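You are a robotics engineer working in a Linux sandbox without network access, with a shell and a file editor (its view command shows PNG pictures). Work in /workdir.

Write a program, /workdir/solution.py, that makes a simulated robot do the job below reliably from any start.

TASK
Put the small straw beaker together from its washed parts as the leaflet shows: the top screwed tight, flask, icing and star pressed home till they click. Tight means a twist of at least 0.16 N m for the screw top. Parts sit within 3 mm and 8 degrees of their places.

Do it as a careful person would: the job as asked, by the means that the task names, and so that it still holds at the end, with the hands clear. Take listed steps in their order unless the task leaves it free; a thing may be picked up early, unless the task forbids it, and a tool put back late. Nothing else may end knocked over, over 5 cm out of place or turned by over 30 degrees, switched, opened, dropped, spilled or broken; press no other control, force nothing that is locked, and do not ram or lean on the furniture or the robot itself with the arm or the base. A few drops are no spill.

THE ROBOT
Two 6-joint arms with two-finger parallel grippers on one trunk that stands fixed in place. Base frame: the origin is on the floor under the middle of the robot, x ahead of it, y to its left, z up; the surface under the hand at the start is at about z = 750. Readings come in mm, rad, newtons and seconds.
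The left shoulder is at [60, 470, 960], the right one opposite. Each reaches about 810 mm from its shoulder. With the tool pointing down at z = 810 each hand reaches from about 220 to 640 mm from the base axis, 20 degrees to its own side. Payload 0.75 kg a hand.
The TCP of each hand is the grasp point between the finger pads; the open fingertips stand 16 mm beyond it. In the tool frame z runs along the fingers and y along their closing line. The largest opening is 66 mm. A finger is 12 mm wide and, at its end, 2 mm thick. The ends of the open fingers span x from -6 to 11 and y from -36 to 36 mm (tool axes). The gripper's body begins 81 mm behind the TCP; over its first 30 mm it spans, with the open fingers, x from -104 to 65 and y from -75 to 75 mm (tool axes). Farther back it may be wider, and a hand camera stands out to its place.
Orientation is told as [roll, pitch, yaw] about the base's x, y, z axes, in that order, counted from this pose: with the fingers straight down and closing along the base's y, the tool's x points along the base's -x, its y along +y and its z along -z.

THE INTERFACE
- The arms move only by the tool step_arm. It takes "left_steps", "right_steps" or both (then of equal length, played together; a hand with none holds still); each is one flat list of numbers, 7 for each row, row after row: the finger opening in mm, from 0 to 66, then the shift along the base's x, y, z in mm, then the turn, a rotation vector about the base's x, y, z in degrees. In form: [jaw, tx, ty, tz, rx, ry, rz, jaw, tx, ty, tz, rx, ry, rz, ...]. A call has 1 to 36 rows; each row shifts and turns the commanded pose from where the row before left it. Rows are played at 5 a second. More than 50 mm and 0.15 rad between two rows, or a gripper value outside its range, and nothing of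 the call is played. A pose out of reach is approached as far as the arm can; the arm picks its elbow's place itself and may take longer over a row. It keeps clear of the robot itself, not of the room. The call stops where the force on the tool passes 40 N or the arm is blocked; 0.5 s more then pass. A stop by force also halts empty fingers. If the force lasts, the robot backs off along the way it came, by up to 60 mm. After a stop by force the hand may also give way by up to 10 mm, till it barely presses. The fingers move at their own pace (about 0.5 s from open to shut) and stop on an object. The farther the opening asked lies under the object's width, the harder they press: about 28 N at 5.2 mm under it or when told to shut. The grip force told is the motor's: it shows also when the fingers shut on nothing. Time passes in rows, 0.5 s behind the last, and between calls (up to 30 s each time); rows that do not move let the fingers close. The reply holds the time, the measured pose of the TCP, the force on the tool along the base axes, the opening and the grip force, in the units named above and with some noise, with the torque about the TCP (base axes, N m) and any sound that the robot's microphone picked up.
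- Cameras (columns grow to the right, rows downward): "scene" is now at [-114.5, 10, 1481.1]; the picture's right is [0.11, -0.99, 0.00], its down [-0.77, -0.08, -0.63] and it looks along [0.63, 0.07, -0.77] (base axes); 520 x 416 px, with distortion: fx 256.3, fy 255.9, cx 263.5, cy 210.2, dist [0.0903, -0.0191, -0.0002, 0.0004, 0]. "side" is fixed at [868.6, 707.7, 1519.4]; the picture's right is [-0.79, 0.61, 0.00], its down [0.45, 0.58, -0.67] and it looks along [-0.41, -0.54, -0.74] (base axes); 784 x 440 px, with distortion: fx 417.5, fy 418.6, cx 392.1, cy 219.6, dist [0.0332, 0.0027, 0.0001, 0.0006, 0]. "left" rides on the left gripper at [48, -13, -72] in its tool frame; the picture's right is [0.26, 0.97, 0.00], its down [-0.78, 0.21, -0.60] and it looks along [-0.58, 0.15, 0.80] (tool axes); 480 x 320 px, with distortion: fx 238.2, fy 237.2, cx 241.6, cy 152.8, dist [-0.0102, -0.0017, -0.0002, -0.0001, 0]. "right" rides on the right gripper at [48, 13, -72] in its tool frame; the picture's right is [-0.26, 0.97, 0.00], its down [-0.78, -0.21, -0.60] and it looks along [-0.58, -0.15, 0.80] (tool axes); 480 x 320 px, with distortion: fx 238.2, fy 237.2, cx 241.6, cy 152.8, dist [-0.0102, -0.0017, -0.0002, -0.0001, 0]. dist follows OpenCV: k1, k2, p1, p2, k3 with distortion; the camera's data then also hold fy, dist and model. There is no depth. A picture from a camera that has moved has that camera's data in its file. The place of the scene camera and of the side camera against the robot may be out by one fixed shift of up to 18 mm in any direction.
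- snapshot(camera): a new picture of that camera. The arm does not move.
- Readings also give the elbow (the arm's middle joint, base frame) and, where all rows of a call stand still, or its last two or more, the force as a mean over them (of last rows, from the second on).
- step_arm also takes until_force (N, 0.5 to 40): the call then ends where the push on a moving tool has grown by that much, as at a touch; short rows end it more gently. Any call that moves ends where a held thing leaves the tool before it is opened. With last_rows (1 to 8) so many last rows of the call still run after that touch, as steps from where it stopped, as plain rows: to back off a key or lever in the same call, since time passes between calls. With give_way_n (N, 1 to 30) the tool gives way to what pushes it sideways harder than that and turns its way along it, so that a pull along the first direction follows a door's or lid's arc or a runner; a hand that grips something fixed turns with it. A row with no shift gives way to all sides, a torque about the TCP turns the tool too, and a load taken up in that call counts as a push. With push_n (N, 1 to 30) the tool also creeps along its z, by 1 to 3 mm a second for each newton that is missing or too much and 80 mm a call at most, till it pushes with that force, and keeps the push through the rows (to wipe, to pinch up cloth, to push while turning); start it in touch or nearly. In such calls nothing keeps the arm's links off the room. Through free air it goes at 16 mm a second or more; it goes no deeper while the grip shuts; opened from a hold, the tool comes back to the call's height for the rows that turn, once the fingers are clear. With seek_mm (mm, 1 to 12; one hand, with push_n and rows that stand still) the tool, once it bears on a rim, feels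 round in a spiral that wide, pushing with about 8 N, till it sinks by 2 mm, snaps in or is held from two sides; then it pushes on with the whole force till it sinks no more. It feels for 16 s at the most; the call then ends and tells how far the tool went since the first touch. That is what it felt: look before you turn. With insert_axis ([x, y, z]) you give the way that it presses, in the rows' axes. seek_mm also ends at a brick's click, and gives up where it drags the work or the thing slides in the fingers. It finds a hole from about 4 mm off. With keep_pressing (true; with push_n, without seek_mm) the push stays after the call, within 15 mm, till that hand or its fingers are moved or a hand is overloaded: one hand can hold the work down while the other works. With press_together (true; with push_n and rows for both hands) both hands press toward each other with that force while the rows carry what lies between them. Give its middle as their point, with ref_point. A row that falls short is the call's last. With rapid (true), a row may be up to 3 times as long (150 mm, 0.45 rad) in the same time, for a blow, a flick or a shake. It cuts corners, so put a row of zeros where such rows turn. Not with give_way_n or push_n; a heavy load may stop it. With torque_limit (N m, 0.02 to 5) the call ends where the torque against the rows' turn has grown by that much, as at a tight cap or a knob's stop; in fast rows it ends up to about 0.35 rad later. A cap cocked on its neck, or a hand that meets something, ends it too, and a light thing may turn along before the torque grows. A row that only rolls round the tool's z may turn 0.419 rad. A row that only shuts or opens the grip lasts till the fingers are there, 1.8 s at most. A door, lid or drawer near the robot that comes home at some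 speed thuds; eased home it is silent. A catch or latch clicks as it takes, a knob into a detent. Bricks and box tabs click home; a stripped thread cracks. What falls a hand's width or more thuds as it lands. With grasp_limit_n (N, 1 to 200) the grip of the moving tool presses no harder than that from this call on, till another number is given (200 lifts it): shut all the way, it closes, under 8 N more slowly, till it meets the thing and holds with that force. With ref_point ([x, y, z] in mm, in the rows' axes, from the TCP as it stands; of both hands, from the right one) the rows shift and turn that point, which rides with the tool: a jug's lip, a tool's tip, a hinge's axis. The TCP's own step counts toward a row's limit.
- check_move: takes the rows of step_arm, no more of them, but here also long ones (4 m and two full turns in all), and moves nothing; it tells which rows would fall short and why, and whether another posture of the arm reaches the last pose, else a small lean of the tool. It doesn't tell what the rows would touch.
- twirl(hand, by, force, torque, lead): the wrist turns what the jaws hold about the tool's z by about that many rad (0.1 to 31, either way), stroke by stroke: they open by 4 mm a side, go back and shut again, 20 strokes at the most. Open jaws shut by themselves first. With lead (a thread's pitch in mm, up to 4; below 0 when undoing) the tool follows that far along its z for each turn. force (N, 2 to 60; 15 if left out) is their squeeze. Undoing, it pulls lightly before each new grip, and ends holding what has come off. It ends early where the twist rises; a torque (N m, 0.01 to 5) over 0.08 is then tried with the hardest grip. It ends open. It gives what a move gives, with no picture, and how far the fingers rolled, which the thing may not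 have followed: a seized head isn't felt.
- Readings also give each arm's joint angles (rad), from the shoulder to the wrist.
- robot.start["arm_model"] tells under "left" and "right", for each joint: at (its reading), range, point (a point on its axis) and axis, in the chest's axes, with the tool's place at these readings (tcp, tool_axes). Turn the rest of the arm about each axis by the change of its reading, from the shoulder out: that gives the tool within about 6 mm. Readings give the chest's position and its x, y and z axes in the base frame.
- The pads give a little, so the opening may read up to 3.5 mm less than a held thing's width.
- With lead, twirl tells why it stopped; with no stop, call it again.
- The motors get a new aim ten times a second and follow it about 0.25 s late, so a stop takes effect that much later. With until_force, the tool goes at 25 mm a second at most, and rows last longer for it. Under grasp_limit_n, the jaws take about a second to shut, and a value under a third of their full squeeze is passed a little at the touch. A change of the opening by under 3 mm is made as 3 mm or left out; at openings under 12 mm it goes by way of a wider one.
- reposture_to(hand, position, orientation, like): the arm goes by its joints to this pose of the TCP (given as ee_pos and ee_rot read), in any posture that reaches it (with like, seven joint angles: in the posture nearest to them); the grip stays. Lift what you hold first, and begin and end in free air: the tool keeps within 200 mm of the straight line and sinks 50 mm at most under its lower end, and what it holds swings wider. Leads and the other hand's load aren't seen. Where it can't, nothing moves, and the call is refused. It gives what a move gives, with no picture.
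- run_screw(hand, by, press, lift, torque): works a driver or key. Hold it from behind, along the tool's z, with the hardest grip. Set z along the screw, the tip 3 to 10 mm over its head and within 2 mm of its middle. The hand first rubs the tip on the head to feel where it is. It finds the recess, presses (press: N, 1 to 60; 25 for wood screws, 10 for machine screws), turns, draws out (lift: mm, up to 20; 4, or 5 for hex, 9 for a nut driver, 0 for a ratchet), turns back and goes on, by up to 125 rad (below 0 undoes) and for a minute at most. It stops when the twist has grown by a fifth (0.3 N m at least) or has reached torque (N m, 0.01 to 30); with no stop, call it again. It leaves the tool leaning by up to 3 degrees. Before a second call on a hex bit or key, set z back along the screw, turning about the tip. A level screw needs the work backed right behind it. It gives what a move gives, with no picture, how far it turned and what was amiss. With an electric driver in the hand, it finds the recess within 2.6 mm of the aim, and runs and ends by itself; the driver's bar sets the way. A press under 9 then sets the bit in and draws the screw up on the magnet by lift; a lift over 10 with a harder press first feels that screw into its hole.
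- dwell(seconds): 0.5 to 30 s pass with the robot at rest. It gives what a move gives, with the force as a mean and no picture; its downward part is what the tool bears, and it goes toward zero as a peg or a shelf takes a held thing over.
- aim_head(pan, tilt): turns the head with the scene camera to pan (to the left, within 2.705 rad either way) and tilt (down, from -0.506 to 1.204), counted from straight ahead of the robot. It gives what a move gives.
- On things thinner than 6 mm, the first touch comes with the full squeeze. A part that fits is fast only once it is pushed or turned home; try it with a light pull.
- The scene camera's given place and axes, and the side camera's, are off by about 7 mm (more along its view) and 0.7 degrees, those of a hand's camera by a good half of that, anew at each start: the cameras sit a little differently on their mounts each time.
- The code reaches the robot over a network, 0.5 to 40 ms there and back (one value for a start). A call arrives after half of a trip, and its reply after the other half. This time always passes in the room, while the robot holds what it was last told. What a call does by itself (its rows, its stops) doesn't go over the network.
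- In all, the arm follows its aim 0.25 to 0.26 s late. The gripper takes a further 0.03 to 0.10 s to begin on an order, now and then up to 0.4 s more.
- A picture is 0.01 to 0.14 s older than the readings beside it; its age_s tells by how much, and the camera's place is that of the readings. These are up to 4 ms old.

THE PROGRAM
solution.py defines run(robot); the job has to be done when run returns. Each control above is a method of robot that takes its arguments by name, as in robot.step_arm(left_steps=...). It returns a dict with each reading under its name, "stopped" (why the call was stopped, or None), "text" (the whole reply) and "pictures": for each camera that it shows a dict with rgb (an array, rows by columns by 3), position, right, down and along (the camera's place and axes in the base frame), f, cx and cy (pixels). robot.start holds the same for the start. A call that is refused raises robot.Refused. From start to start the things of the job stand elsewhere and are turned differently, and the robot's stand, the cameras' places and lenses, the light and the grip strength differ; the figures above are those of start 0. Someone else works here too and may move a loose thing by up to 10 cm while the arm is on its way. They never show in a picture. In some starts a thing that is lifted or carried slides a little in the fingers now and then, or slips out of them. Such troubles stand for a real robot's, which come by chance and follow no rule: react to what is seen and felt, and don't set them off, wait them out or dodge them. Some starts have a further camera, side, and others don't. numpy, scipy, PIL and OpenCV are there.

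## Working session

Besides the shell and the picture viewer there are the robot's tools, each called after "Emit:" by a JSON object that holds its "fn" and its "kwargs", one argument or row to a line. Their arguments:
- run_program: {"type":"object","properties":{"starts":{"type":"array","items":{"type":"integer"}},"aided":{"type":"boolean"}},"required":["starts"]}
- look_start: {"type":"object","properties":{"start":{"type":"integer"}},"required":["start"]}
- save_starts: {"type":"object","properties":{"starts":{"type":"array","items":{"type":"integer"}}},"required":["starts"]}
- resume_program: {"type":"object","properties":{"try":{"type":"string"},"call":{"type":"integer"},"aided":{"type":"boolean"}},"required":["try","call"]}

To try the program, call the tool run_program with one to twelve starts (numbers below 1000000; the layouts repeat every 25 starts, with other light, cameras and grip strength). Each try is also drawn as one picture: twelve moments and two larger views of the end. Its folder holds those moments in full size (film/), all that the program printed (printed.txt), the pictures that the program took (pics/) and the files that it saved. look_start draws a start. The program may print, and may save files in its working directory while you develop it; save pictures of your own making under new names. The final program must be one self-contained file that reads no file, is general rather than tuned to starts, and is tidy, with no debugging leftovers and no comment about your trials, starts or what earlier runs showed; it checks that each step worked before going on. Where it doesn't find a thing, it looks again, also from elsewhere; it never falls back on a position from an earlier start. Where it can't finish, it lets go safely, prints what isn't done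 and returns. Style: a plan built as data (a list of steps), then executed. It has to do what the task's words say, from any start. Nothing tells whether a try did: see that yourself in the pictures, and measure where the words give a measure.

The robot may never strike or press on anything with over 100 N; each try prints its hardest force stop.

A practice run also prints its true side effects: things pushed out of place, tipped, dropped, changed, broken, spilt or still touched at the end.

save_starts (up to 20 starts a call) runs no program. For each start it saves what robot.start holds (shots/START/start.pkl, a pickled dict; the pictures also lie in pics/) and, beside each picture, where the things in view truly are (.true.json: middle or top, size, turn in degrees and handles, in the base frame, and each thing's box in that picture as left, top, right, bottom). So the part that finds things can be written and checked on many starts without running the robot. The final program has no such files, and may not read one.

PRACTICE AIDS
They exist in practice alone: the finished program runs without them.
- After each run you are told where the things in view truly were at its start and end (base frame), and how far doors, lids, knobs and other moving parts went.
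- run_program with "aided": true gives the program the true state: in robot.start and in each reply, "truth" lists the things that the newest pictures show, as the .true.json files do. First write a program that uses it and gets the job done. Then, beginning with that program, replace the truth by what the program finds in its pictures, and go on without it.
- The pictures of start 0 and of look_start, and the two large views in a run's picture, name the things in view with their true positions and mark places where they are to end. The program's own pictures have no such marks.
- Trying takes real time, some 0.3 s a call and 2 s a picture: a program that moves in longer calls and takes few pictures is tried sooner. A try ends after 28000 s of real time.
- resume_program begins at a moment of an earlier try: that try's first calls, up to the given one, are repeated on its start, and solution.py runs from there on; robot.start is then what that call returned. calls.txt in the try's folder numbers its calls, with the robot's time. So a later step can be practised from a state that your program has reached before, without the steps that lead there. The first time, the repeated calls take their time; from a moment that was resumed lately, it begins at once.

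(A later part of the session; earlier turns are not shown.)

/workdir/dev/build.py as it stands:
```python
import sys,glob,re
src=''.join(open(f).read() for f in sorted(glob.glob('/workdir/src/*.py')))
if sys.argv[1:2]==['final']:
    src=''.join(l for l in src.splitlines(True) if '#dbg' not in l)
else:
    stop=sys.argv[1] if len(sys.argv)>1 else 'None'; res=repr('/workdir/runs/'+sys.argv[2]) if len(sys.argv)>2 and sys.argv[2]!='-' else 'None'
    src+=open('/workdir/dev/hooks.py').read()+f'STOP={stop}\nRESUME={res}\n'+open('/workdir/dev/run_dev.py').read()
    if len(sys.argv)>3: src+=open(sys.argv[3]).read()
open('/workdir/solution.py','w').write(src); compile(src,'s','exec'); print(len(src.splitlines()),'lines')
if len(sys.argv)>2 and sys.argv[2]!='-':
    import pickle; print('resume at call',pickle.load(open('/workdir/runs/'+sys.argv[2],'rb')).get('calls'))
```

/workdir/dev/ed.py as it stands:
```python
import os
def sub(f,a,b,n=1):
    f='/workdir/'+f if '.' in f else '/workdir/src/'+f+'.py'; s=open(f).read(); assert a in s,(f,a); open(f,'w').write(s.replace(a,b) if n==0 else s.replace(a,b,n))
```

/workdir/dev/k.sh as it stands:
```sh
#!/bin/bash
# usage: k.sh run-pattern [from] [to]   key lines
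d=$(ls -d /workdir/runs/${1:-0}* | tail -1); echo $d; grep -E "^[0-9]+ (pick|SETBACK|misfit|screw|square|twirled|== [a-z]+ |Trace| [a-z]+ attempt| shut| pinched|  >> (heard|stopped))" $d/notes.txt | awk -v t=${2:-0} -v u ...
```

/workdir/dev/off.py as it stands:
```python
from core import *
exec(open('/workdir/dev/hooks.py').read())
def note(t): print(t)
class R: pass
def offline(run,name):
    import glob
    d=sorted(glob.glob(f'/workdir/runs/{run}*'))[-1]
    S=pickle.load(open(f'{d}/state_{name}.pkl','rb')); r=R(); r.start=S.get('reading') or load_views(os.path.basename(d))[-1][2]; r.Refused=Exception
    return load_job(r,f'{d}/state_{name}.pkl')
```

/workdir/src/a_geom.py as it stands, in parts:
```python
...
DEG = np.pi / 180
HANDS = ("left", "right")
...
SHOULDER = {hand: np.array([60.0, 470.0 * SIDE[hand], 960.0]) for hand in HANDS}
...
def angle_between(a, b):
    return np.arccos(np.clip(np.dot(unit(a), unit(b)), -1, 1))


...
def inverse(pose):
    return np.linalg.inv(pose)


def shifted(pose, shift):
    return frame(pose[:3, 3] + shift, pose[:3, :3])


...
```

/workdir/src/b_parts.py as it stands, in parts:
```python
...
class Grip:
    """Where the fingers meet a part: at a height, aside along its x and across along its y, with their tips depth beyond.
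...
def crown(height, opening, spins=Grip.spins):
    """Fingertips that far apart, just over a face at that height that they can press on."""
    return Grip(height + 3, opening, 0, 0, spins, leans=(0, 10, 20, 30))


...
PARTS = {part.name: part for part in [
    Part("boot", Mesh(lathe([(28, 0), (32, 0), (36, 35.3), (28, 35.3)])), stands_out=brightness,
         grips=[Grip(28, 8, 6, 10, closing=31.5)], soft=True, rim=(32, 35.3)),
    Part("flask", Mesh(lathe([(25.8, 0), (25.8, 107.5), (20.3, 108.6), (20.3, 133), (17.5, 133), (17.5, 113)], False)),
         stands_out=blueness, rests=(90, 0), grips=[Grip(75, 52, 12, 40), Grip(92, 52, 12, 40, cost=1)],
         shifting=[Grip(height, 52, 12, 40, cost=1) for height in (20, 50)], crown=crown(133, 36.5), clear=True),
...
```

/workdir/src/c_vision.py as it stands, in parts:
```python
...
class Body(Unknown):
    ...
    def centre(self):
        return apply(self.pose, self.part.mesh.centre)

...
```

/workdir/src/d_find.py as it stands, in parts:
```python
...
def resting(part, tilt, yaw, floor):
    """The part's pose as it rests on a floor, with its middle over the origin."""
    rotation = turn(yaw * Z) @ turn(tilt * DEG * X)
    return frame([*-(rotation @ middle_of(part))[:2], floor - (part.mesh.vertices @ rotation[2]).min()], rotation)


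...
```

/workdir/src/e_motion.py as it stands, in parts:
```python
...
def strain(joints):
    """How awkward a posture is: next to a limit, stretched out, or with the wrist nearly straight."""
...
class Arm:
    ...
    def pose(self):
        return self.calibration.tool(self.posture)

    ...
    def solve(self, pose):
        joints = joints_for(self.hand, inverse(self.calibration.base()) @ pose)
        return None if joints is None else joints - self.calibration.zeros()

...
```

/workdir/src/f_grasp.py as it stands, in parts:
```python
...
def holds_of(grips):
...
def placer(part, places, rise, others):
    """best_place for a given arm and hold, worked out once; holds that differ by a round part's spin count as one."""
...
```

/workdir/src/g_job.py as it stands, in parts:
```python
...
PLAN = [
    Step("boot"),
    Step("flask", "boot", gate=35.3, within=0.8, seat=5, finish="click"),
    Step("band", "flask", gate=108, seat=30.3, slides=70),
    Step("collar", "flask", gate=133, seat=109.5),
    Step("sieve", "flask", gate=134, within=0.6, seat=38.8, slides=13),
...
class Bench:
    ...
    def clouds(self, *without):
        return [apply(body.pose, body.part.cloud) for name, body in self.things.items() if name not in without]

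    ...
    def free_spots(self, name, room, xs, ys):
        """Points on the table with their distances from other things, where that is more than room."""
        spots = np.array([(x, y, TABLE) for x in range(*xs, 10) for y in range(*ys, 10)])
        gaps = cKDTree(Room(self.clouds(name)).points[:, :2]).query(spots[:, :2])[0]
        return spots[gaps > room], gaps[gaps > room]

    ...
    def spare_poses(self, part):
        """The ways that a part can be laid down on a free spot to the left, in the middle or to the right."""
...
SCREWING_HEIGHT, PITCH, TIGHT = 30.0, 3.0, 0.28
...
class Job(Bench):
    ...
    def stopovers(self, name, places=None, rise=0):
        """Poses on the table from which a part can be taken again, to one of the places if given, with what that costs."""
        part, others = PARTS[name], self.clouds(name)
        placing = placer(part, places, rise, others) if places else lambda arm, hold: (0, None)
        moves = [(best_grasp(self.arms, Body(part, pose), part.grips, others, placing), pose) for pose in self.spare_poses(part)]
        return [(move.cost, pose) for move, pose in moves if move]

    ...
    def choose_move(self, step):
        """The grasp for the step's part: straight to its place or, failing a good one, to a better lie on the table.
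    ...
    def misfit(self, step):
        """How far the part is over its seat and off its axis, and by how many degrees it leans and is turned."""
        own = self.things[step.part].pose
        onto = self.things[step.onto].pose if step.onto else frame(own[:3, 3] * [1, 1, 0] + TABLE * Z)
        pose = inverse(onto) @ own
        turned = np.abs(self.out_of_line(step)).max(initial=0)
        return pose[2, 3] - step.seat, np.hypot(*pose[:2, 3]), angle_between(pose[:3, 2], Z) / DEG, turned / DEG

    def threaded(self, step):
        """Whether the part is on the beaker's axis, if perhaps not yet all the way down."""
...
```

View /workdir/view/a.png

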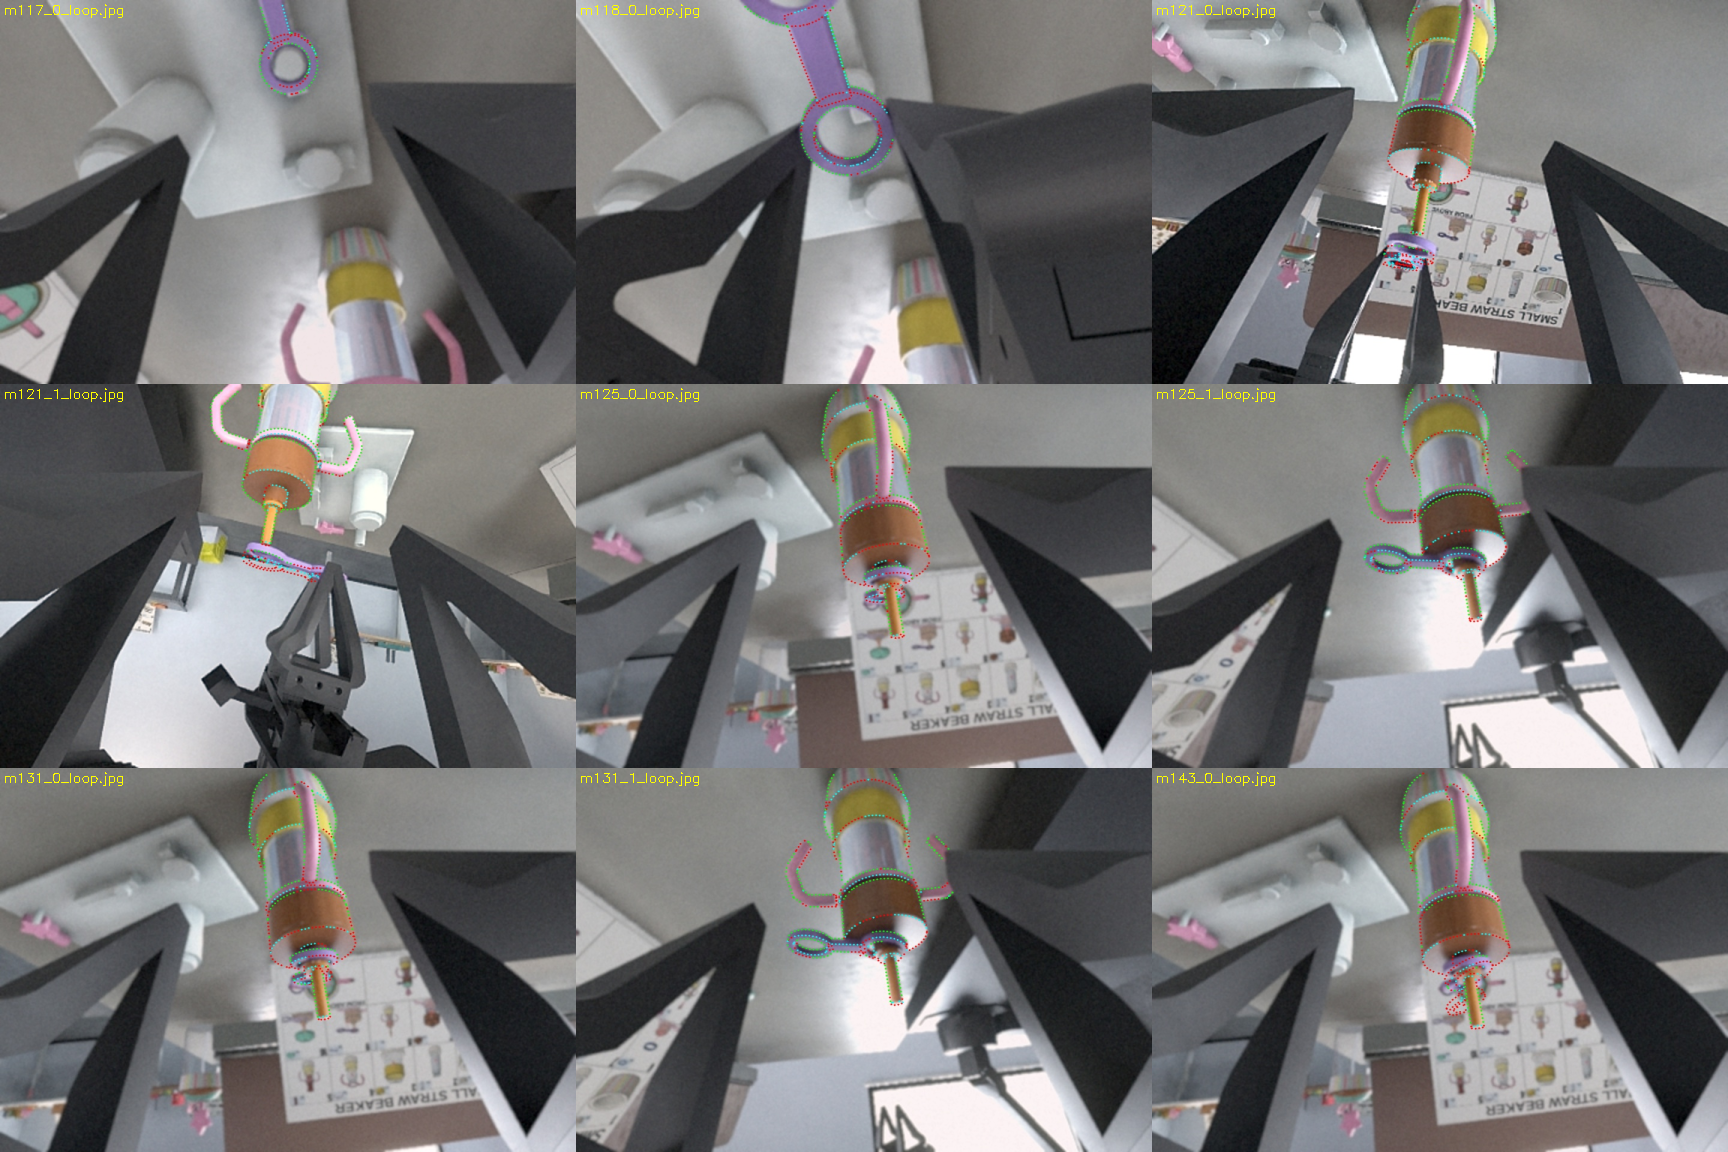

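```bash
cd /workdir/dev; cat > t10.py <<'EOF'
from off import *
import time
job=offline('059_start241','icing')
step=PLAN[9]
for n,b in job.things.items(): print(n,b.centre.round(), (angle_between(b.pose[:3,2],Z)/DEG).round())
body=job.things['icing']; others=job.clouds('icing')
places,rise=job.places(step); print('rise',rise, places[0][1][:3,3])
placing=placer(body.part,places,rise,others)
for arm in job.arms:
    res={}
    for hold in holds_of(body.part.grips):
        if hold.spin==0:
            c,p=placing(arm,hold)
            if c<np.inf: res[hold.lean]=round(c,1)
    print(arm.hand,'place',res)
    res={}
    for hold in holds_of(body.part.grips):
        tool=body.pose@inverse(hold.pose)
        if tool[2,2]<0.05 and abs(tool[2,1])<.55:
            s=strain(arm.solve(tool))
            if s<np.inf: res[hold.lean]=min(res.get(hold.lean,99),round(s,1))
    print(arm.hand,'grasp',res)
t=time.time(); so=job.stopovers('icing',places,rise); print(len(so),time.time()-t)
for c,p in so[:40]: print(round(c,1),p[:3,3].round(),(angle_between(p[:3,2],Z)/DEG).round())
print({tuple(p[:3,3].round()) for p in job.spare_poses(body.part)})
EOF
python t10.py; grep -v glide ../runs/059_start241/notes.txt | grep -E "pick|SETBACK|==" | cut -c1-150
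```

```text
board [ 471. -126.  791.] 1.0
leaflet [715. 153. 885.] 1.0
icing [364. 386. 759.] 0.0
star [ 510. -329.  758.] 93.0
boot [298. -64. 769.] 0.0
flask [298. -64. 823.] 0.0
band [299. -65. 803.] 0.0
collar [298. -64. 840.] 0.0
sieve [298. -65. 846.] 0.0
seal [298. -65. 895.] 0.0
top [298. -64. 894.] 0.0
straw [298. -65. 877.] 0.0
loop [274. -63. 904.] 1.0
rise 55.00631234950413 [298.46 -65.08 907.02]
left place {-100: np.float64(1.2), -90: np.float64(0.8), -80: np.float64(0.6), -70: np.float64(0.5), -60: np.float64(0.4), -50: np.float64(0.4), -40: np.float64(0.4), -30: np.float64(0.4), -20: np.float64(0.6), 20: np.float64(0.3), 30: np.float64(0.2), 40: np.float64(0.3), 50: np.float64(0.4), 60: np.float64(0.5), 70: np.float64(0.6), 80: np.float64(0.8), 90: np.float64(1.0), 100: np.float64(1.3), 110: np.float64(1.7), 120: np.float64(3.2)}
left grasp {-90: np.float64(1.8), -80: np.float64(0.7), -70: np.float64(0.5), -60: np.float64(0.3), -50: np.float64(0.2), -40: np.float64(0.2), -30: np.float64(0.1), -20: np.float64(0.1), -10: np.float64(0.1), 0: np.float64(0.2), 10: np.float64(0.4), 20: np.float64(0.4), 30: np.float64(0.5), 40: np.float64(0.6), 50: np.float64(0.7), 60: np.float64(0.9), 70: np.float64(1.1), 80: np.float64(1.7), 90: np.float64(3.4)}
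right place {-100: np.float64(0.8), -90: np.float64(0.6), -80: np.float64(0.5), -70: np.float64(0.4), -60: np.float64(0.3), -50: np.float64(0.3), -40: np.float64(0.3), -30: np.float64(0.2), -20: np.float64(0.2), -10: np.float64(0.2), 0: np.float64(0.2), 10: np.float64(0.1), 20: np.float64(0.1), 30: np.float64(0.2), 40: np.float64(0.3), 50: np.float64(0.4), 60: np.float64(0.5), 70: np.float64(0.6), 80: np.float64(0.7), 90: np.float64(0.8), 100: np.float64(1.0), 110: np.float64(1.4)}
right grasp {}
12 138.38169050216675
2.4 [ 310. -290.  750.] 0.0
2.4 [ 310. -290.  750.] 0.0
2.4 [ 310. -290.  750.] 0.0
2.4 [ 310. -290.  750.] 0.0
2.4 [ 310. -290.  750.] 0.0
2.4 [ 310. -290.  750.] 0.0
2.4 [ 310. -290.  750.] 0.0
2.4 [ 310. -290.  750.] 0.0
2.4 [ 310. -290.  750.] 0.0
2.4 [ 310. -290.  750.] 0.0
2.4 [ 310. -290.  750.] 0.0
2.4 [ 310. -290.  750.] 0.0
{(np.float64(400.0), np.float64(100.0), np.float64(750.0)), (np.float64(400.0), np.float64(100.0), np.float64(768.0)), (np.float64(310.0), np.float64(-290.0), np.float64(750.0)), (np.float64(400.0), np.float64(280.0), np.float64(768.0)), (np.float64(310.0), np.float64(-290.0), np.float64(768.0)), (np.float64(400.0), np.float64(280.0), np.float64(750.0))}
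0 == boot call 0 cpu 25 real 141
64 == surveyed call 26 cpu 66 real 411
64 pick boot left cost 6.9 direct True lean 20 open 32 tool z [ 0.34 -0.04 -0.94] q [ 38.  55.  56. -16.  52.  35.]
145 == flask call 67 cpu 80 real 510
145 pick flask left cost 3.7 direct False lean 90 open 66.0 tool z [-0.  0. -1.] q [25. 50. 66. -3. 65. 12.]
217 pick flask left cost 1.2 direct True lean 10 open 66.0 tool z [ 0.16 -0.06 -0.99] q [-18.  -0. 139.   8.  34. -49.]
295 == band call 176 cpu 188 real 896
295 pick band left cost 1.1 direct True lean 10 open 27 tool z [ 0.06 -0.16 -0.98] q [ 32.  28. 105.   7.  39. -48.]
422 == collar call 290 cpu 207 real 1044
422 pick collar right cost 1.4 direct True lean 10 open 66.0 tool z [ 0.13  0.12 -0.98] q [60. 51. 56. -5. 65. 19.]
508 == sieve call 359 cpu 223 real 1173
508 pick sieve left cost 1.1 direct True lean 20 open 65 tool z [ 0.29 -0.19 -0.94] q [ -4.  18. 108.  16.  39. -54.]
586 == seal call 434 cpu 229 real 1267
586 pick seal left cost 2.3 direct True lean 30 open 11.5 tool z [ 0.09 -0.49 -0.86] q [ 49.  53.  62.  20.  41. -46.]
652 == top call 508 cpu 234 real 1343
652 pick top left cost 1.4 direct True lean 20 open 66.0 tool z [ 0.05 -0.34 -0.94] q [   6.   31.  107.   27.   41. -101.]
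992 == straw call 884 cpu 262 real 3173
992 pick straw right cost 0.7 direct True lean 10 open 31 tool z [ 0.14  0.1  -0.98] q [28. 32. 76. -1. 63. -4.]
1083 == loop call 968 cpu 272 real 3312
1083 pick loop right cost 0.8 direct True lean 0 open 54 tool z [-0.01 -0.   -1.  ] q [ 41.  41.  82.  -2.  58. -52.]
1147 == icing call 1023 cpu 278 real 3383
1147 SETBACK icing: no hand can take the icing to its place
1147 == setback1023 call 1023 cpu 431 real 3555
1189 SETBACK icing: no hand can take the icing to its place
1189 == setback1029 call 1029 cpu 592 real 3747
1226 SETBACK icing: no hand can take the icing to its place
1226 == setback1035 call 1035 cpu 741 real 3921
1262 SETBACK icing: no hand can take the icing to its place
1262 == setback1041 call 1041 cpu 889 real 4091
1299 SETBACK icing: no hand can take the icing to its place
1299 == setback1047 call 1047 cpu 1040 real 4264
1336 SETBACK icing: no hand can take the icing to its place
1336 == setback1053 call 1053 cpu 1197 real 4440
1373 SETBACK icing: no hand can take the icing to its place
1373 == setback1059 call 1059 cpu 1356 real 4616
1373 == end call 1059 cpu 1356 real 4616
```

```bash
cd /workdir; for r in runs/059_*; do echo $r; grep "twirled" $r/notes.txt | sed -E 's/ miss.*twists/ /' | awk '{n=NF; printf "%s %s fr %s n=%d: ", $1,$3,$5,n-7; for(i=(n>16?n-8:8);i<=n;i++) printf "%s ", $i; print ""}'; done
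```

```text
runs/059_start231
718 False fr 0.03 n=70: 3 8 7 4 2 1 1 4 5 
800 False fr 0.05 n=69: 7 6 4 2 3 2 3 2 6 
858 True fr 0.03 n=35: 5 5 4 23 20 25 27 28 29 
884 True fr 0.04 n=2: 20 32 
runs/059_start232
703 False fr 0.03 n=70: 5 2 2 4 4 3 3 6 6 
785 False fr 0.03 n=70: 7 1 6 6 5 3 3 4 5 
849 True fr 0.02 n=48: 6 2 3 6 3 14 22 28 36 
878 True fr 0.04 n=2: 20 36 
runs/059_start233
730 False fr 0.04 n=68: -1 2 3 4 5 5 3 3 5 
816 False fr 0.01 n=75: 5 8 8 9 6 9 11 5 8 
885 True fr 0.02 n=49: 3 2 8 8 6 9 15 25 34 
912 True fr 0.03 n=2: 20 35 
runs/059_start234
751 False fr 0.03 n=71: 2 5 4 2 6 8 3 3 9 
837 False fr 0.01 n=79: 6 5 6 8 8 6 4 6 6 
898 True fr 0.04 n=34: 6 10 12 2 4 2 24 28 30 
924 True fr 0.03 n=2: 20 30 
runs/059_start235
893 False fr 0.04 n=69: 2 4 -2 3 3 4 4 0 3 
974 False fr 0.03 n=71: 4 2 3 5 3 7 1 5 4 
1043 True fr 0.02 n=52: 2 4 12 19 20 21 27 21 33 
1078 True fr 0.04 n=2: 20 36 
runs/059_start236
756 False fr 0.03 n=72: 4 3 4 3 3 8 1 2 6 
832 False fr 0.04 n=68: 0 4 2 1 1 2 1 1 7 
895 True fr 0.07 n=47: 7 7 5 15 18 21 26 25 28 
924 True fr 0.03 n=2: 20 29 
runs/059_start237
861 False fr 0.02 n=70: 3 5 3 1 5 7 4 1 5 
940 False fr 0.02 n=71: 6 5 8 7 5 3 6 4 5 
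994 True fr 0.05 n=32: 6 7 8 8 7 0 4 4 32 
1019 True fr 0.05 n=3: 20 12 73 
runs/059_start238
917 False fr 0.05 n=68: 1 4 2 4 4 6 -1 -1 1 
1002 False fr 0.05 n=67: 2 4 2 2 5 -3 2 4 1 
1068 True fr 0.04 n=50: 8 6 6 18 22 26 26 23 29 
1097 True fr 0.02 n=2: 20 29 
runs/059_start240
721 False fr 0.03 n=72: 5 2 6 -0 9 2 2 2 2 
806 False fr 0.03 n=70: 4 6 4 6 2 4 4 4 4 
855 True fr 0.04 n=32: 5 5 1 -2 2 0 4 15 34 
883 True fr 0.03 n=2: 20 47 
runs/059_start241
819 False fr 0.04 n=69: -1 1 3 7 0 0 2 1 -1 
899 False fr 0.04 n=68: 6 3 6 4 4 6 4 4 4 
949 True fr 0.02 n=32: 5 6 5 5 8 4 3 4 29 
976 True fr 0.02 n=3: 20 27 29 
runs/059_start242
810 False fr 0.05 n=67: 4 6 -2 3 -1 4 2 3 4 
890 False fr 0.04 n=70: 5 2 4 6 4 2 6 2 4 
948 True fr 0.04 n=39: 28 28 28 6 6 4 2 4 51 
976 True fr 0.05 n=2: 20 43 
runs/059_start244
831 False fr 0.04 n=68: 2 -0 3 4 6 5 3 -2 1 
912 False fr 0.04 n=67: -0 8 3 2 4 4 2 1 4 
976 True fr 0.03 n=40: 5 1 4 2 5 6 2 5 64 
1005 True fr 0.04 n=2: 20 48 
```

```bash
cd /workdir; grep -l -i "crack" runs/*/notes.txt runs/*/printed.txt 2>/dev/null | head; for f in $(grep -l -i "crack" runs/*/notes.txt); do grep -i -B6 -A3 "crack" $f | grep -v glide | cut -c1-260 | head -24; done
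```

```text
(no output)
```

```bash
cd /workdir/dev; cp -r ../src bak/src_059; cat > e1.py <<'EOF'
from ed import sub
sub('b_parts','''grips=[Grip(5.5, 52, 3.5, 40)], crown=crown(17.2, 16)),''','''grips=[Grip(5.5, 52, 3.5, 40), Grip(6.2, 52, 2.4, 40, cost=1), Grip(6.6, 52, 1.2, 40, cost=3)], crown=crown(17.2, 16)),''')
sub('g_job','''        """The ways that a part can be laid down on a free spot to the left, in the middle or to the right."""
        spots, gaps = self.free_spots(part.name, part.mesh.radius + 15, (300, 560), (-300, 560))
        costs = [np.maximum(part.mesh.radius + 70 - gaps, 0) * 4 + np.linalg.norm(spots[:, :2] - (400, 280 * side), axis=1) / 2
                 for side in (1, 0, -1)]
        return [shifted(resting(part, tilt, yaw * DEG, 0), spots[cost.argmin()])
                for cost in costs if len(cost) for tilt in part.rests for yaw in range(0, 360, 30)]
''','''        """The ways to lay a part on a free spot: to the left, in the middle, to the right, or where both hands reach."""
        spots, gaps = self.free_spots(part.name, part.mesh.radius + 15, (300, 560), (-300, 560))
        cramped = np.maximum(part.mesh.radius + 70 - gaps, 0)
        costs = [8 * cramped + np.linalg.norm(spots[:, :2] - (400, 280 * side), axis=1) for side in (1, 0, -1)]
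        costs.append(cramped + reaches(spots)[1])
        return [shifted(resting(part, tilt, yaw * DEG, 0), spots[k]) for k in {cost.argmin() for cost in costs if len(cost)}
                for tilt in part.rests for yaw in range(0, 360, 30)]
''')
sub('g_job','''        reaches = np.sort([np.linalg.norm((spots - SHOULDER[hand])[:, :2], axis=1) for hand in HANDS], axis=0)
        costs = (np.maximum(100 - gaps, 0) / 18) ** 2 + (np.maximum(reaches[1] - 530, 0) / 28) ** 2
        return [(costs[k], spots[k]) for k in np.argsort(costs) if reaches[0, k] < 550]
''','''        near, far = reaches(spots)
        costs = (np.maximum(100 - gaps, 0) / 18) ** 2 + (np.maximum(far - 530, 0) / 28) ** 2
        return [(costs[k], spots[k]) for k in np.argsort(costs) if near[k] < 550]
''')
sub('g_job','''def steadied(body, before):''','''def reaches(spots):
    """How far the spots are from the nearer shoulder, and from the farther one."""
    return np.sort([np.linalg.norm((spots - SHOULDER[hand])[:, :2], axis=1) for hand in HANDS], axis=0)


def steadied(body, before):''')
sub('g_job','''    where it ends, slides how far over the seat the fingers leave it. It has to point along the in_line parts.
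''','''    where it ends, slides how far over the seat the fingers leave it. It has to point along the in_line parts.
    A part that overhangs may tip over a brink, that far from the axis, till the next one holds it down.
''')
sub('g_job','''    in_line: tuple = ()


@dataclass
class Alignment''','''    in_line: tuple = ()
    brink: float = 0.0


@dataclass
class Alignment''')
sub('g_job','''seat=27.4, in_line=("collar",)),''','''seat=27.4, in_line=("collar",), brink=27),''')
sub('g_job','''        high, off, lean, _ = self.misfit(step)
        return self.threaded(step) and high < (1.3 if step.finish == "square" else 2.0) and off < 2.6 and lean < 5
''','''        high, off, lean, _ = self.misfit(step)
        if step.brink:
            return self.threaded(step) and high - step.brink * np.sin(lean * DEG) < 2.0
        return self.threaded(step) and high < (1.3 if step.finish == "square" else 2.0) and off < 2.6 and lean < 5
''')
sub('g_job','''        twists, tight = [0.7 * TIGHT], False
''','''        twists, tight = [0.7 * TIGHT], False
        longest = 0.085 if self.misfit(step)[0] > 1.1 * PITCH else 0.04
''')
sub('g_job','''min((TIGHT + 0.06 - twists[-1]) / 4, 0.085), PITCH)''','''min((TIGHT + 0.06 - twists[-1]) / 4, longest), PITCH)''')
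EOF
python e1.py; cat > t11.py <<'EOF'
from off import *
import time
job=offline('059_start241','icing')
step=PLAN[9]; t=time.time()
m=job.choose_move(step); print(m.cost,m.arm.hand,m.hold.lean,m.hold.grip.height,m.stopovers and len(m.stopovers),time.time()-t)
print({tuple(p[:3,3].round()) for p in job.spare_poses(PARTS['icing'])})
EOF
python t11.py; cd ..; python dev/build.py None 059_start241/state_icing.pkl;  python dev/build.py None 059_start237/state_setback1123.pkl
```

```text
4.068803136833143 left 20 6.2 None 8.112940311431885
{(np.float64(300.0), np.float64(70.0), np.float64(768.0)), (np.float64(400.0), np.float64(100.0), np.float64(750.0)), (np.float64(400.0), np.float64(100.0), np.float64(768.0)), (np.float64(310.0), np.float64(-290.0), np.float64(750.0)), (np.float64(400.0), np.float64(280.0), np.float64(768.0)), (np.float64(310.0), np.float64(-290.0), np.float64(768.0)), (np.float64(300.0), np.float64(70.0), np.float64(750.0)), (np.float64(400.0), np.float64(280.0), np.float64(750.0))}
2507 lines
resume at call 1023
2507 lines
resume at call 1123
```

Emit:
{"fn": "resume_program", "kwargs": {
  "try": "059_start237",
  "call": 1123,
  "aided": true
}}

```text
start 237: the program ran to its end; ended at 1517 s after 208 calls; force stops 0; side effects: none; picture: runs/060_start237/film.png
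truly, at the start (base frame, mm): striped boot middle [444.0, 330.0, 767.0], turned 147.0 degrees; grip band middle [372.0, 208.0, 766.0], turned -107.0 degrees; handle collar middle [578.0, -312.0, 782.0], turned 148.0 degrees; fruit sieve middle [406.0, 464.0, 801.0], turned 13.0 degrees; seal ring middle [349.0, -169.0, 774.0], turned -72.0 degrees; straw middle [489.0, -323.0, 828.0], turned -72.0 degrees; carrying loop middle [378.0, -259.0, 774.0], turned -72.0 degrees; small flask middle [521.0, 189.0, 776.0], turned -101.0 degrees; screw top middle [375.0, 23.0, 770.0], turned 158.0 degrees; icing dome middle [570.0, 390.0, 759.0], turned -164.0 degrees; small star cap middle [440.0, -365.0, 765.0], turned -76.0 degrees; drying board middle [417.0, -247.0, 791.0], turned -72.0 degrees; leaflet middle [702.0, 121.0, 883.0], turned -88.0 degrees
truly, at the end (base frame, mm): striped boot middle [300.0, -63.0, 767.0], turned 148.0 degrees; grip band middle [300.0, -64.0, 801.0], turned -65.0 degrees; handle collar middle [300.0, -63.0, 837.0], turned -179.0 degrees; fruit sieve middle [300.0, -64.0, 845.0], turned -1.0 degrees; seal ring middle [300.0, -64.0, 894.0], turned -85.0 degrees; straw middle [300.0, -63.0, 876.0], turned -40.0 degrees; carrying loop middle [325.0, -62.0, 903.0], turned -177.0 degrees; small flask middle [300.0, -63.0, 822.0], turned 52.0 degrees; screw top middle [300.0, -63.0, 893.0], turned 154.0 degrees; icing dome middle [300.0, -63.0, 915.0], turned 171.0 degrees; small star cap middle [300.0, -63.0, 953.0], turned 2.0 degrees; drying board middle [416.0, -247.0, 791.0], turned -71.0 degrees
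built 11 t 1516.6
```

```bash
cd /workdir; dev/k.sh 060_start237; cat runs/060_start237/printed.txt | head; grep -E "loop at" runs/060_start237/notes.txt | tail -3 | cut -c1-200
```

```text
/workdir/runs/060_start237

0 == loop call 1123 real 1906
0 == icing call 1123 real 1906 | 0 pick icing left cost 3.8 lean 20 open 66.0 | shut 51.1 | icing attempt 0: 18.7 of 25.0 left; [ 0.5 -1.4 0. ] | hop attempt 0: 7.5 | hop attempt 1: 7.3 | hop attempt 2: 2.7 | >> heard: snap | misfit icing [0.3 0.3 0.4 0. ] support 0.86
1331 == star call 1209 real 2047 | 1331 pick star right cost 10.5 direct False lean -65 open 66.0 | shut 58.1 | 1407 pick star left cost 5.0 lean 50 open 64 | shut 38.6 | star attempt 0: 15.4 of 20.0 left; [-1. 0.2 0. ] | hop attempt 0: 1.9 | >> heard: snap | misfit star [-0.3 1.3 0.6 1.9] support 0.90 | misfit line loop [1.6] collar -178.9/-179.0 loop 3.8/-177.0 star 2.2/2.0 | misfit line collar [-2.4 -1.4] collar -178.8/-179.0 loop 3.6/-177.0 star 2.6/2.0
1507 == end call 1329 real 2315
built 11 t 1516.6
1289   m005 0.43 loop at [300.7 -58.3 900.7] tilt 0.6 d [ 0.1 -0.5 -0.4] [-0.   0.1 -4.4] sq -0.00 true-est [ 2.3 -1.8  0.4] tilt 9
1331   m009 0.64 loop at [300.8 -59.8 901.5] tilt 0.1 d [0.4 0.2 0.1] [0. 0. 2.] sq -0.00 true-est [ 1.2 -1.1 -0.6] tilt 1
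```

```bash
cd /workdir; cat src/c_vision.py
```

```text
# ---------------------------------------------------------------- fitting models to pictures

RESTING = (15, 15, 0.4, 0.3 * DEG, 0.3 * DEG, 15 * DEG)
LOOSE = (8, 8, 0.8, 1.5 * DEG, 1.5 * DEG, 10 * DEG)
HELD = (2, 2, 2, 4 * DEG, 4 * DEG, 4 * DEG)


class Unknown:
    """Numbers to be estimated, with the spread that is expected of them around zero."""

    def __init__(self, spread):
        self.spread = np.array(spread, float)
        self.x = np.zeros(len(spread))


@dataclass
class Posture:
    """An arm as its motors tell it."""
    pose: np.ndarray
    joints: np.ndarray
    width: float


class Calibration(Unknown):
    """How an arm and its camera differ from their readings: base pose, joint zeros, camera mount."""

    def __init__(self, hand):
        super().__init__([6, 6, 3, DEG, DEG, 1.5 * DEG, DEG, DEG, 2 * DEG, 2 * DEG, 2 * DEG,
                          2.5, 2.5, 6, 0.6 * DEG, 0.6 * DEG, 0.6 * DEG])
        self.hand = hand
        self.told_mount = None

    def base(self):
        rotation, shoulder = turn(self.x[3:6]), SHOULDER[self.hand]
        return frame(shoulder + self.x[:3] - rotation @ shoulder, rotation)

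    def zeros(self):
        return np.append(0, self.x[6:11])

    def correction(self, joints):
        true = self.base() @ forward(self.hand, joints + self.zeros())[0]
        return true @ inverse(forward(self.hand, joints)[0])

    def tool(self, posture):
        return self.correction(posture.joints) @ posture.pose

    def mount(self):
        return self.told_mount @ frame(self.x[11:14], turn(self.x[14:17]))


class Body(Unknown):
    """A thing in the room, in a hand or on a base; x shifts it, turns it about its middle and squashes it in the grip."""

    def __init__(self, part, home, spread=RESTING, hand=None, squash=0.0, base=None):
        super().__init__([*spread, 0.1 if hand and part.soft else 1e-4])
        self.x[6] = squash
        self.part, self.home, self.hand, self.base = part, home, hand, base
        self.pivot = apply(home, part.mesh.centre)

    @property
    def pose(self):
        rotation = turn(self.x[3:6])
        pose = frame(self.pivot + self.x[:3] - rotation @ self.pivot, rotation) @ self.home
        return self.base.pose @ pose if self.base else pose

    @property
    def centre(self):
        return apply(self.pose, self.part.mesh.centre)

    def anew(self, spread):
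        return Body(self.part, self.pose, spread, self.hand, self.x[6])

    def pose_in(self, view):
        return view.tool(self.hand) @ np.diag([1, 1 - self.x[6], 1, 1]) @ self.pose if self.hand else self.pose


class HandPiece:
    """A finger (side 1 or -1), placed by the opening read with each picture, or the gripper's body (side 0)."""

    def __init__(self, hand, side):
        self.part, self.hand, self.side = HAND_PIECES[side], hand, side
        self.base = None

    def pose_in(self, view):
        return view.tool(self.hand) @ frame(self.side * view.postures[self.hand].width / 2 * Y)


class View(Unknown):
    """A hand camera's picture; x is the small error of the pose that it was taken from."""

    def __init__(self, hand, picture, postures, calibrations):
        super().__init__([0.3, 0.3, 0.3, 0.06 * DEG, 0.06 * DEG, 0.06 * DEG])
        self.hand, self.postures, self.calibrations = hand, postures, calibrations
        axes = np.column_stack([picture["right"], picture["down"], picture["along"]])
        self.told = frame(picture["position"], Rotation.from_matrix(axes).as_matrix())
        self.focal = np.array([picture["f"], picture.get("fy", picture["f"])])
        self.middle = np.array([picture["cx"], picture["cy"]])
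        self.radial = picture.get("dist", (0, 0))[:2]
        self.height, self.width = picture["rgb"].shape[:2]
        self.fingers = [HandPiece(hand, side) for side in (-1, 1)]
        self.hands = self.fingers + [HandPiece(OTHER[hand], side) for side in (-1, 0, 1)]
        self.rgb = balanced(picture["rgb"])

    def tool(self, hand):
        calibration, posture = self.calibrations[hand], self.postures[hand]
        if hand != self.hand:
            return calibration.tool(posture)
        told = self.told @ frame(self.x[:3], turn(self.x[3:])) @ inverse(calibration.told_mount)
        return calibration.correction(posture.joints) @ told

    def camera(self):
        return self.tool(self.hand) @ self.calibrations[self.hand].mount()

    def sees(self, body):
        """The body's pose in the camera's frame."""
        return inverse(self.camera()) @ body.pose_in(self)

    def project(self, points):
        flat = points[..., :2] / np.maximum(points[..., 2:], 1.0)
        square = np.minimum((flat ** 2).sum(-1, keepdims=True), 2.0)
        return flat * (1 + square * (self.radial[0] + square * self.radial[1])) * self.focal + self.middle

    def inside(self, pixels, margin=0):
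        return np.all((pixels >= margin) & (pixels <= [self.width - 1 - margin, self.height - 1 - margin]), -1)

    def shows(self, body):
        """Whether some of the body is within the picture, and near enough to be of use."""
        points = apply(self.sees(body), body.part.sparse)
        return (self.inside(self.project(points), 4) & (points[:, 2] > 20) & (points[:, 2] < 700)).any()

    def triangles(self, body):
        """The body's faces that are turned to the camera, in the camera's frame."""
        pose, mesh = self.sees(body), body.part.mesh
        corners = apply(pose, mesh.vertices)[mesh.faces[mesh.facing(inverse(pose)[:3, 3])]]
        return corners[corners[:, :, 2].min(1) > 3]

    def mask(self, *bodies):
        mask = np.zeros((self.height, self.width), np.uint8)
        for body in bodies:
            for corners in np.clip(self.project(self.triangles(body)) * 8, -1e5, 1e5).round().astype(np.int32):
                cv2.fillConvexPoly(mask, corners, 1, shift=3)
        return mask


def balanced(rgb):
    """The picture with its commonest colour, the table's, made neutral."""
    rgb = rgb.astype(np.float32)
    pixels = rgb[::4, ::4].reshape(-1, 3)
    light = pixels.mean(1)
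    pixels = pixels[(light >= np.percentile(light, 45)) & (light < 245)]
    if len(pixels) == 0:
        return rgb
    level = np.median(pixels.mean(1))
    cast = np.median(pixels / (pixels.mean(1, keepdims=True) + 1e-3), axis=0)
    return (rgb / np.maximum(cast, 0.3) * (120 / max(level, 20))).astype(np.float32)


def likeness(rgb, part):
    """From 0 to 1: how much these colours are the part's."""
    ratio = chroma(rgb) / part.colour
    strength = np.clip((np.abs(ratio) - 0.25) / 0.35, 0, 1)
    return strength * np.exp(-(np.angle(ratio) / 0.35) ** 4)


def covered(points, triangles, slack):
    """Which points, in the camera's frame, lie behind one of the triangles."""
    if len(points) == 0:
        return np.zeros(0, bool)
    rays = points / points[:, 2:]
    flat = triangles[:, :, :2] / triangles[:, :, 2:]
    near = np.all((flat.max(1) >= rays[:, :2].min(0)) & (flat.min(1) <= rays[:, :2].max(0)), 1)
    triangles = triangles[near & (np.abs(np.linalg.det(triangles)) > 1e-3)]
    shares = np.linalg.inv(triangles).astype(np.float32)
    a, b, c = (rays.astype(np.float32) @ shares[:, :, k].T for k in range(3))
    return ((a >= 0) & (b >= 0) & (c >= 0) & ((a + b + c) * (points[:, 2:] - slack) > 1)).any(1)


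def outline(view, body, others):
    """Visible points of the body's edges, their normals in the picture, and which bound its shape."""
    pose, mesh = view.sees(body), body.part.mesh
    front = mesh.facing(inverse(pose)[:3, 3])[mesh.sides]
    ends = apply(pose, mesh.vertices)[mesh.edges]
    rim = front[:, 0] != front[:, 1]
    chosen = np.flatnonzero((rim | (mesh.sharp & front.all(1))) & (ends[:, :, 2].min(1) > 3))
    lengths = np.linalg.norm(np.diff(view.project(ends[chosen]), axis=1)[:, 0], axis=1)
    total = np.cumsum(np.minimum(lengths, 600))
    marks = np.arange(1.5, total[-1] if len(total) else 0, 3.0)
    slot = np.searchsorted(total, marks)
    share = ((total[slot] - marks) / np.minimum(lengths[slot], 600))[:, None]
    edge = chosen[slot]
    points = ends[edge, 0] * share + ends[edge, 1] * (1 - share)
    planes = np.cross(ends[edge, 0], ends[edge, 1])
    planes *= -np.sign((planes * apply(pose, mesh.middles[mesh.sides[edge, 0]])).sum(1))[:, None]
    normals = planes[:, :2] / (np.linalg.norm(planes[:, :2], axis=1, keepdims=True) + 1e-9)
    keep = view.inside(view.project(points), 4) & body.part.trusted(apply(inverse(pose), points))
    points, normals, edge, share = points[keep], normals[keep], edge[keep], share[keep]
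    step = np.c_[normals / view.focal, np.zeros(len(points))] * points[:, 2:]
    own = view.triangles(body)
    keep = ~covered(points + 0.05 * step, own, 0.6)
    others = [view.triangles(other) for other in others if other.part is not body.part]
    for side in (-2.5, 2.5) if others else ():
        keep &= ~covered(points + side * step, np.vstack(others), -1.5)
    outer = rim[edge] & ~covered(points + 1.5 * step, own, -1e4)
    return apply(inverse(pose), points[keep]), normals[keep], outer[keep]


@dataclass
class Match:
    """Points of a body's edges and the lines in a picture that they were found on."""
    view: View
    body: Body
    points: np.ndarray
    normals: np.ndarray
    found: np.ndarray
    weights: np.ndarray
    outer: np.ndarray

    def misses(self):
        pixels = self.view.project(apply(self.view.sees(self.body), self.points))
        return ((pixels - self.found) * self.normals).sum(1)

    def agreed(self):
        """Which of the points that bound the body's shape were found where they belong."""
        return ((np.abs(self.misses()) < 1.0) & (self.weights > 0.25))[self.outer]


def match(view, body, others, reach):
    """Looks for each edge point along its normal, up to reach pixels off."""
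    part = body.part
    points, normals, outer = outline(view, body, [*others, *view.hands])
    if reach > 3 and not part.clear:
        points, normals, outer = points[outer], normals[outer], outer[outer]
    pixels = view.project(apply(view.sees(body), points))
    if len(points) == 0:
        return Match(view, body, points, normals, pixels, np.zeros(0), outer)
    offsets = np.arange(-reach - 3, reach + 3.1, 0.5)
    lines = pixels[:, None] + offsets[:, None] * normals[:, None]
    along = (normals[:, ::-1] * [-1, 1])[:, None]
    colours = sum(cv2.remap(view.rgb, (lines + k * along).astype(np.float32), None, cv2.INTER_CUBIC,
                            borderMode=cv2.BORDER_REPLICATE) for k in (-1, 0, 1)) / 3
    within, beyond = colours[:, 3:-9], colours[:, 9:-3]
    slope = colours[:, 7:-5] - colours[:, 5:-7]
    change = beyond - within
    change -= 0.6 * change.mean(-1, keepdims=True)
    contrast = np.linalg.norm(change, axis=-1)
    steepness = np.maximum((slope * change).sum(-1) / (contrast + 1e-6), 0)
    if part.colour is None:
        fitting = np.where(part.stands_out(np.maximum(within, 0)) > part.stands_out(np.maximum(beyond, 0)), 1.0, 0.1)
    else:
        fitting = likeness(colours[:, 2:-10], part) * (1 - 0.6 * likeness(colours[:, 10:-2], part))
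    fitting = np.where(outer[:, None], fitting, 0.4)
    offsets = offsets[6:-6]
    peak = np.zeros(steepness.shape, bool)
    peak[:, 1:-1] = (steepness[:, 1:-1] >= steepness[:, :-2]) & (steepness[:, 1:-1] > steepness[:, 2:])
    quality = peak * fitting * steepness / (steepness + 6)
    best = np.clip(np.argmax(quality * np.exp(-0.5 * (offsets / reach) ** 2), 1), 1, len(offsets) - 2)
    rows = np.arange(len(points))
    before, top, after = (steepness[rows, best + k] for k in (-1, 0, 1))
    offset = offsets[best] + 0.25 * np.clip((after - before) / (2 * top - before - after + 1e-6), -1, 1)
    weights = np.where(top > 2.5, quality[rows, best], 0)
    return Match(view, body, points, normals, pixels + offset[:, None] * normals, weights, outer)


def adjust(matches, unknowns, tolerance=0.7, rounds=3):
    """Robust least squares of the unknowns on the matched edges; gives their covariance."""
    sizes = np.cumsum([0] + [len(unknown.x) for unknown in unknowns])
    columns = {id(unknown): np.arange(a, b) for unknown, a, b in zip(unknowns, sizes, sizes[1:])}
    prior = np.concatenate([unknown.spread for unknown in unknowns]) ** -2.0
    matches = [m for m in matches if len(m.points)]
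    links = [sensitivity(m, [u for u in unknowns if bears_on(u, m)]) for m in matches]
    for _ in range(rounds):
        normal = np.diag(prior)
        gradient = prior * np.concatenate([unknown.x for unknown in unknowns])
        for m, (used, link) in zip(matches, links):
            if not used:
                continue
            seen = apply(m.view.sees(m.body), m.points)
            pull = m.normals * m.view.focal / seen[:, 2:]
            pull = np.c_[pull, -(pull * seen[:, :2]).sum(1) / seen[:, 2]]
            jacobian = (pull[:, :, None] * np.c_[seen, np.ones(len(seen))][:, None]).reshape(-1, 12) @ link
            misses = ((m.view.project(seen) - m.found) * m.normals).sum(1)
            weights = m.weights / (1 + (misses / tolerance) ** 2) ** 2 / max(tolerance, 0.8) ** 2
            index = np.concatenate([columns[id(unknown)] for unknown in used])
            normal[np.ix_(index, index)] += jacobian.T @ (jacobian * weights[:, None])
            gradient[index] += jacobian.T @ (misses * weights)
        step = np.linalg.solve(normal, -gradient)
        for unknown in unknowns:
            unknown.x += step[columns[id(unknown)]]
    return np.linalg.inv(normal)


def bears_on(unknown, m):
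    if isinstance(unknown, Calibration):
        return unknown.hand in (m.view.hand, m.body.hand)
    return unknown is m.view or unknown is m.body or unknown is m.body.base


def sensitivity(m, unknowns, step=1e-5):
    """How the body moves in the camera's frame with each of the unknown numbers."""
    back, changes = inverse(m.view.sees(m.body)), []
    for unknown in unknowns:
        for k in range(len(unknown.x)):
            unknown.x[k] += step
            changes.append((m.view.sees(m.body) @ back - np.eye(4))[:3].ravel() / step)
            unknown.x[k] -= step
    return unknowns, np.array(changes).T


def refine(views, bodies, others, reaches=(12, 6, 3, 2), moving_views=True):
    """Fits the bodies to the pictures, from coarse to fine; gives the last matches."""
    for reach in reaches:
        matches = [match(view, body, others, reach) for view in views for body in bodies]
        adjust(matches, [*bodies, *views] if moving_views else bodies, max(reach / 3, 0.5))
    return matches


def support(matches, *bodies, doubt=4):
    """The share of the bodies' visible outline that the pictures bear out."""
    agreed = np.concatenate([[], *(m.agreed() for m in matches if m.body in bodies)])
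    return agreed.sum() / (len(agreed) + doubt)


def calibrate_mount(view):
    """Places the camera on its hand where the fingers' outlines lie on the strongest edges of the picture."""
    calibration, tried = view.calibrations[view.hand], []
    for start in itertools.product(range(-6, 7, 4), range(-6, 7, 4), range(-18, 19, 6)):
        calibration.x[11:] = [*start, 0, 0, 0]
        for reach in (12, 8, 4, 2):
            matches = [match(view, finger, [], reach) for finger in view.fingers]
            adjust(matches, [calibration], reach / 3, 2)
        tried.append((np.concatenate([m.agreed() * m.weights[m.outer] ** 3 for m in matches]).mean(), list(calibration.x)))
    calibration.x[:] = max(tried)[1]
    return tried  #dbg
```

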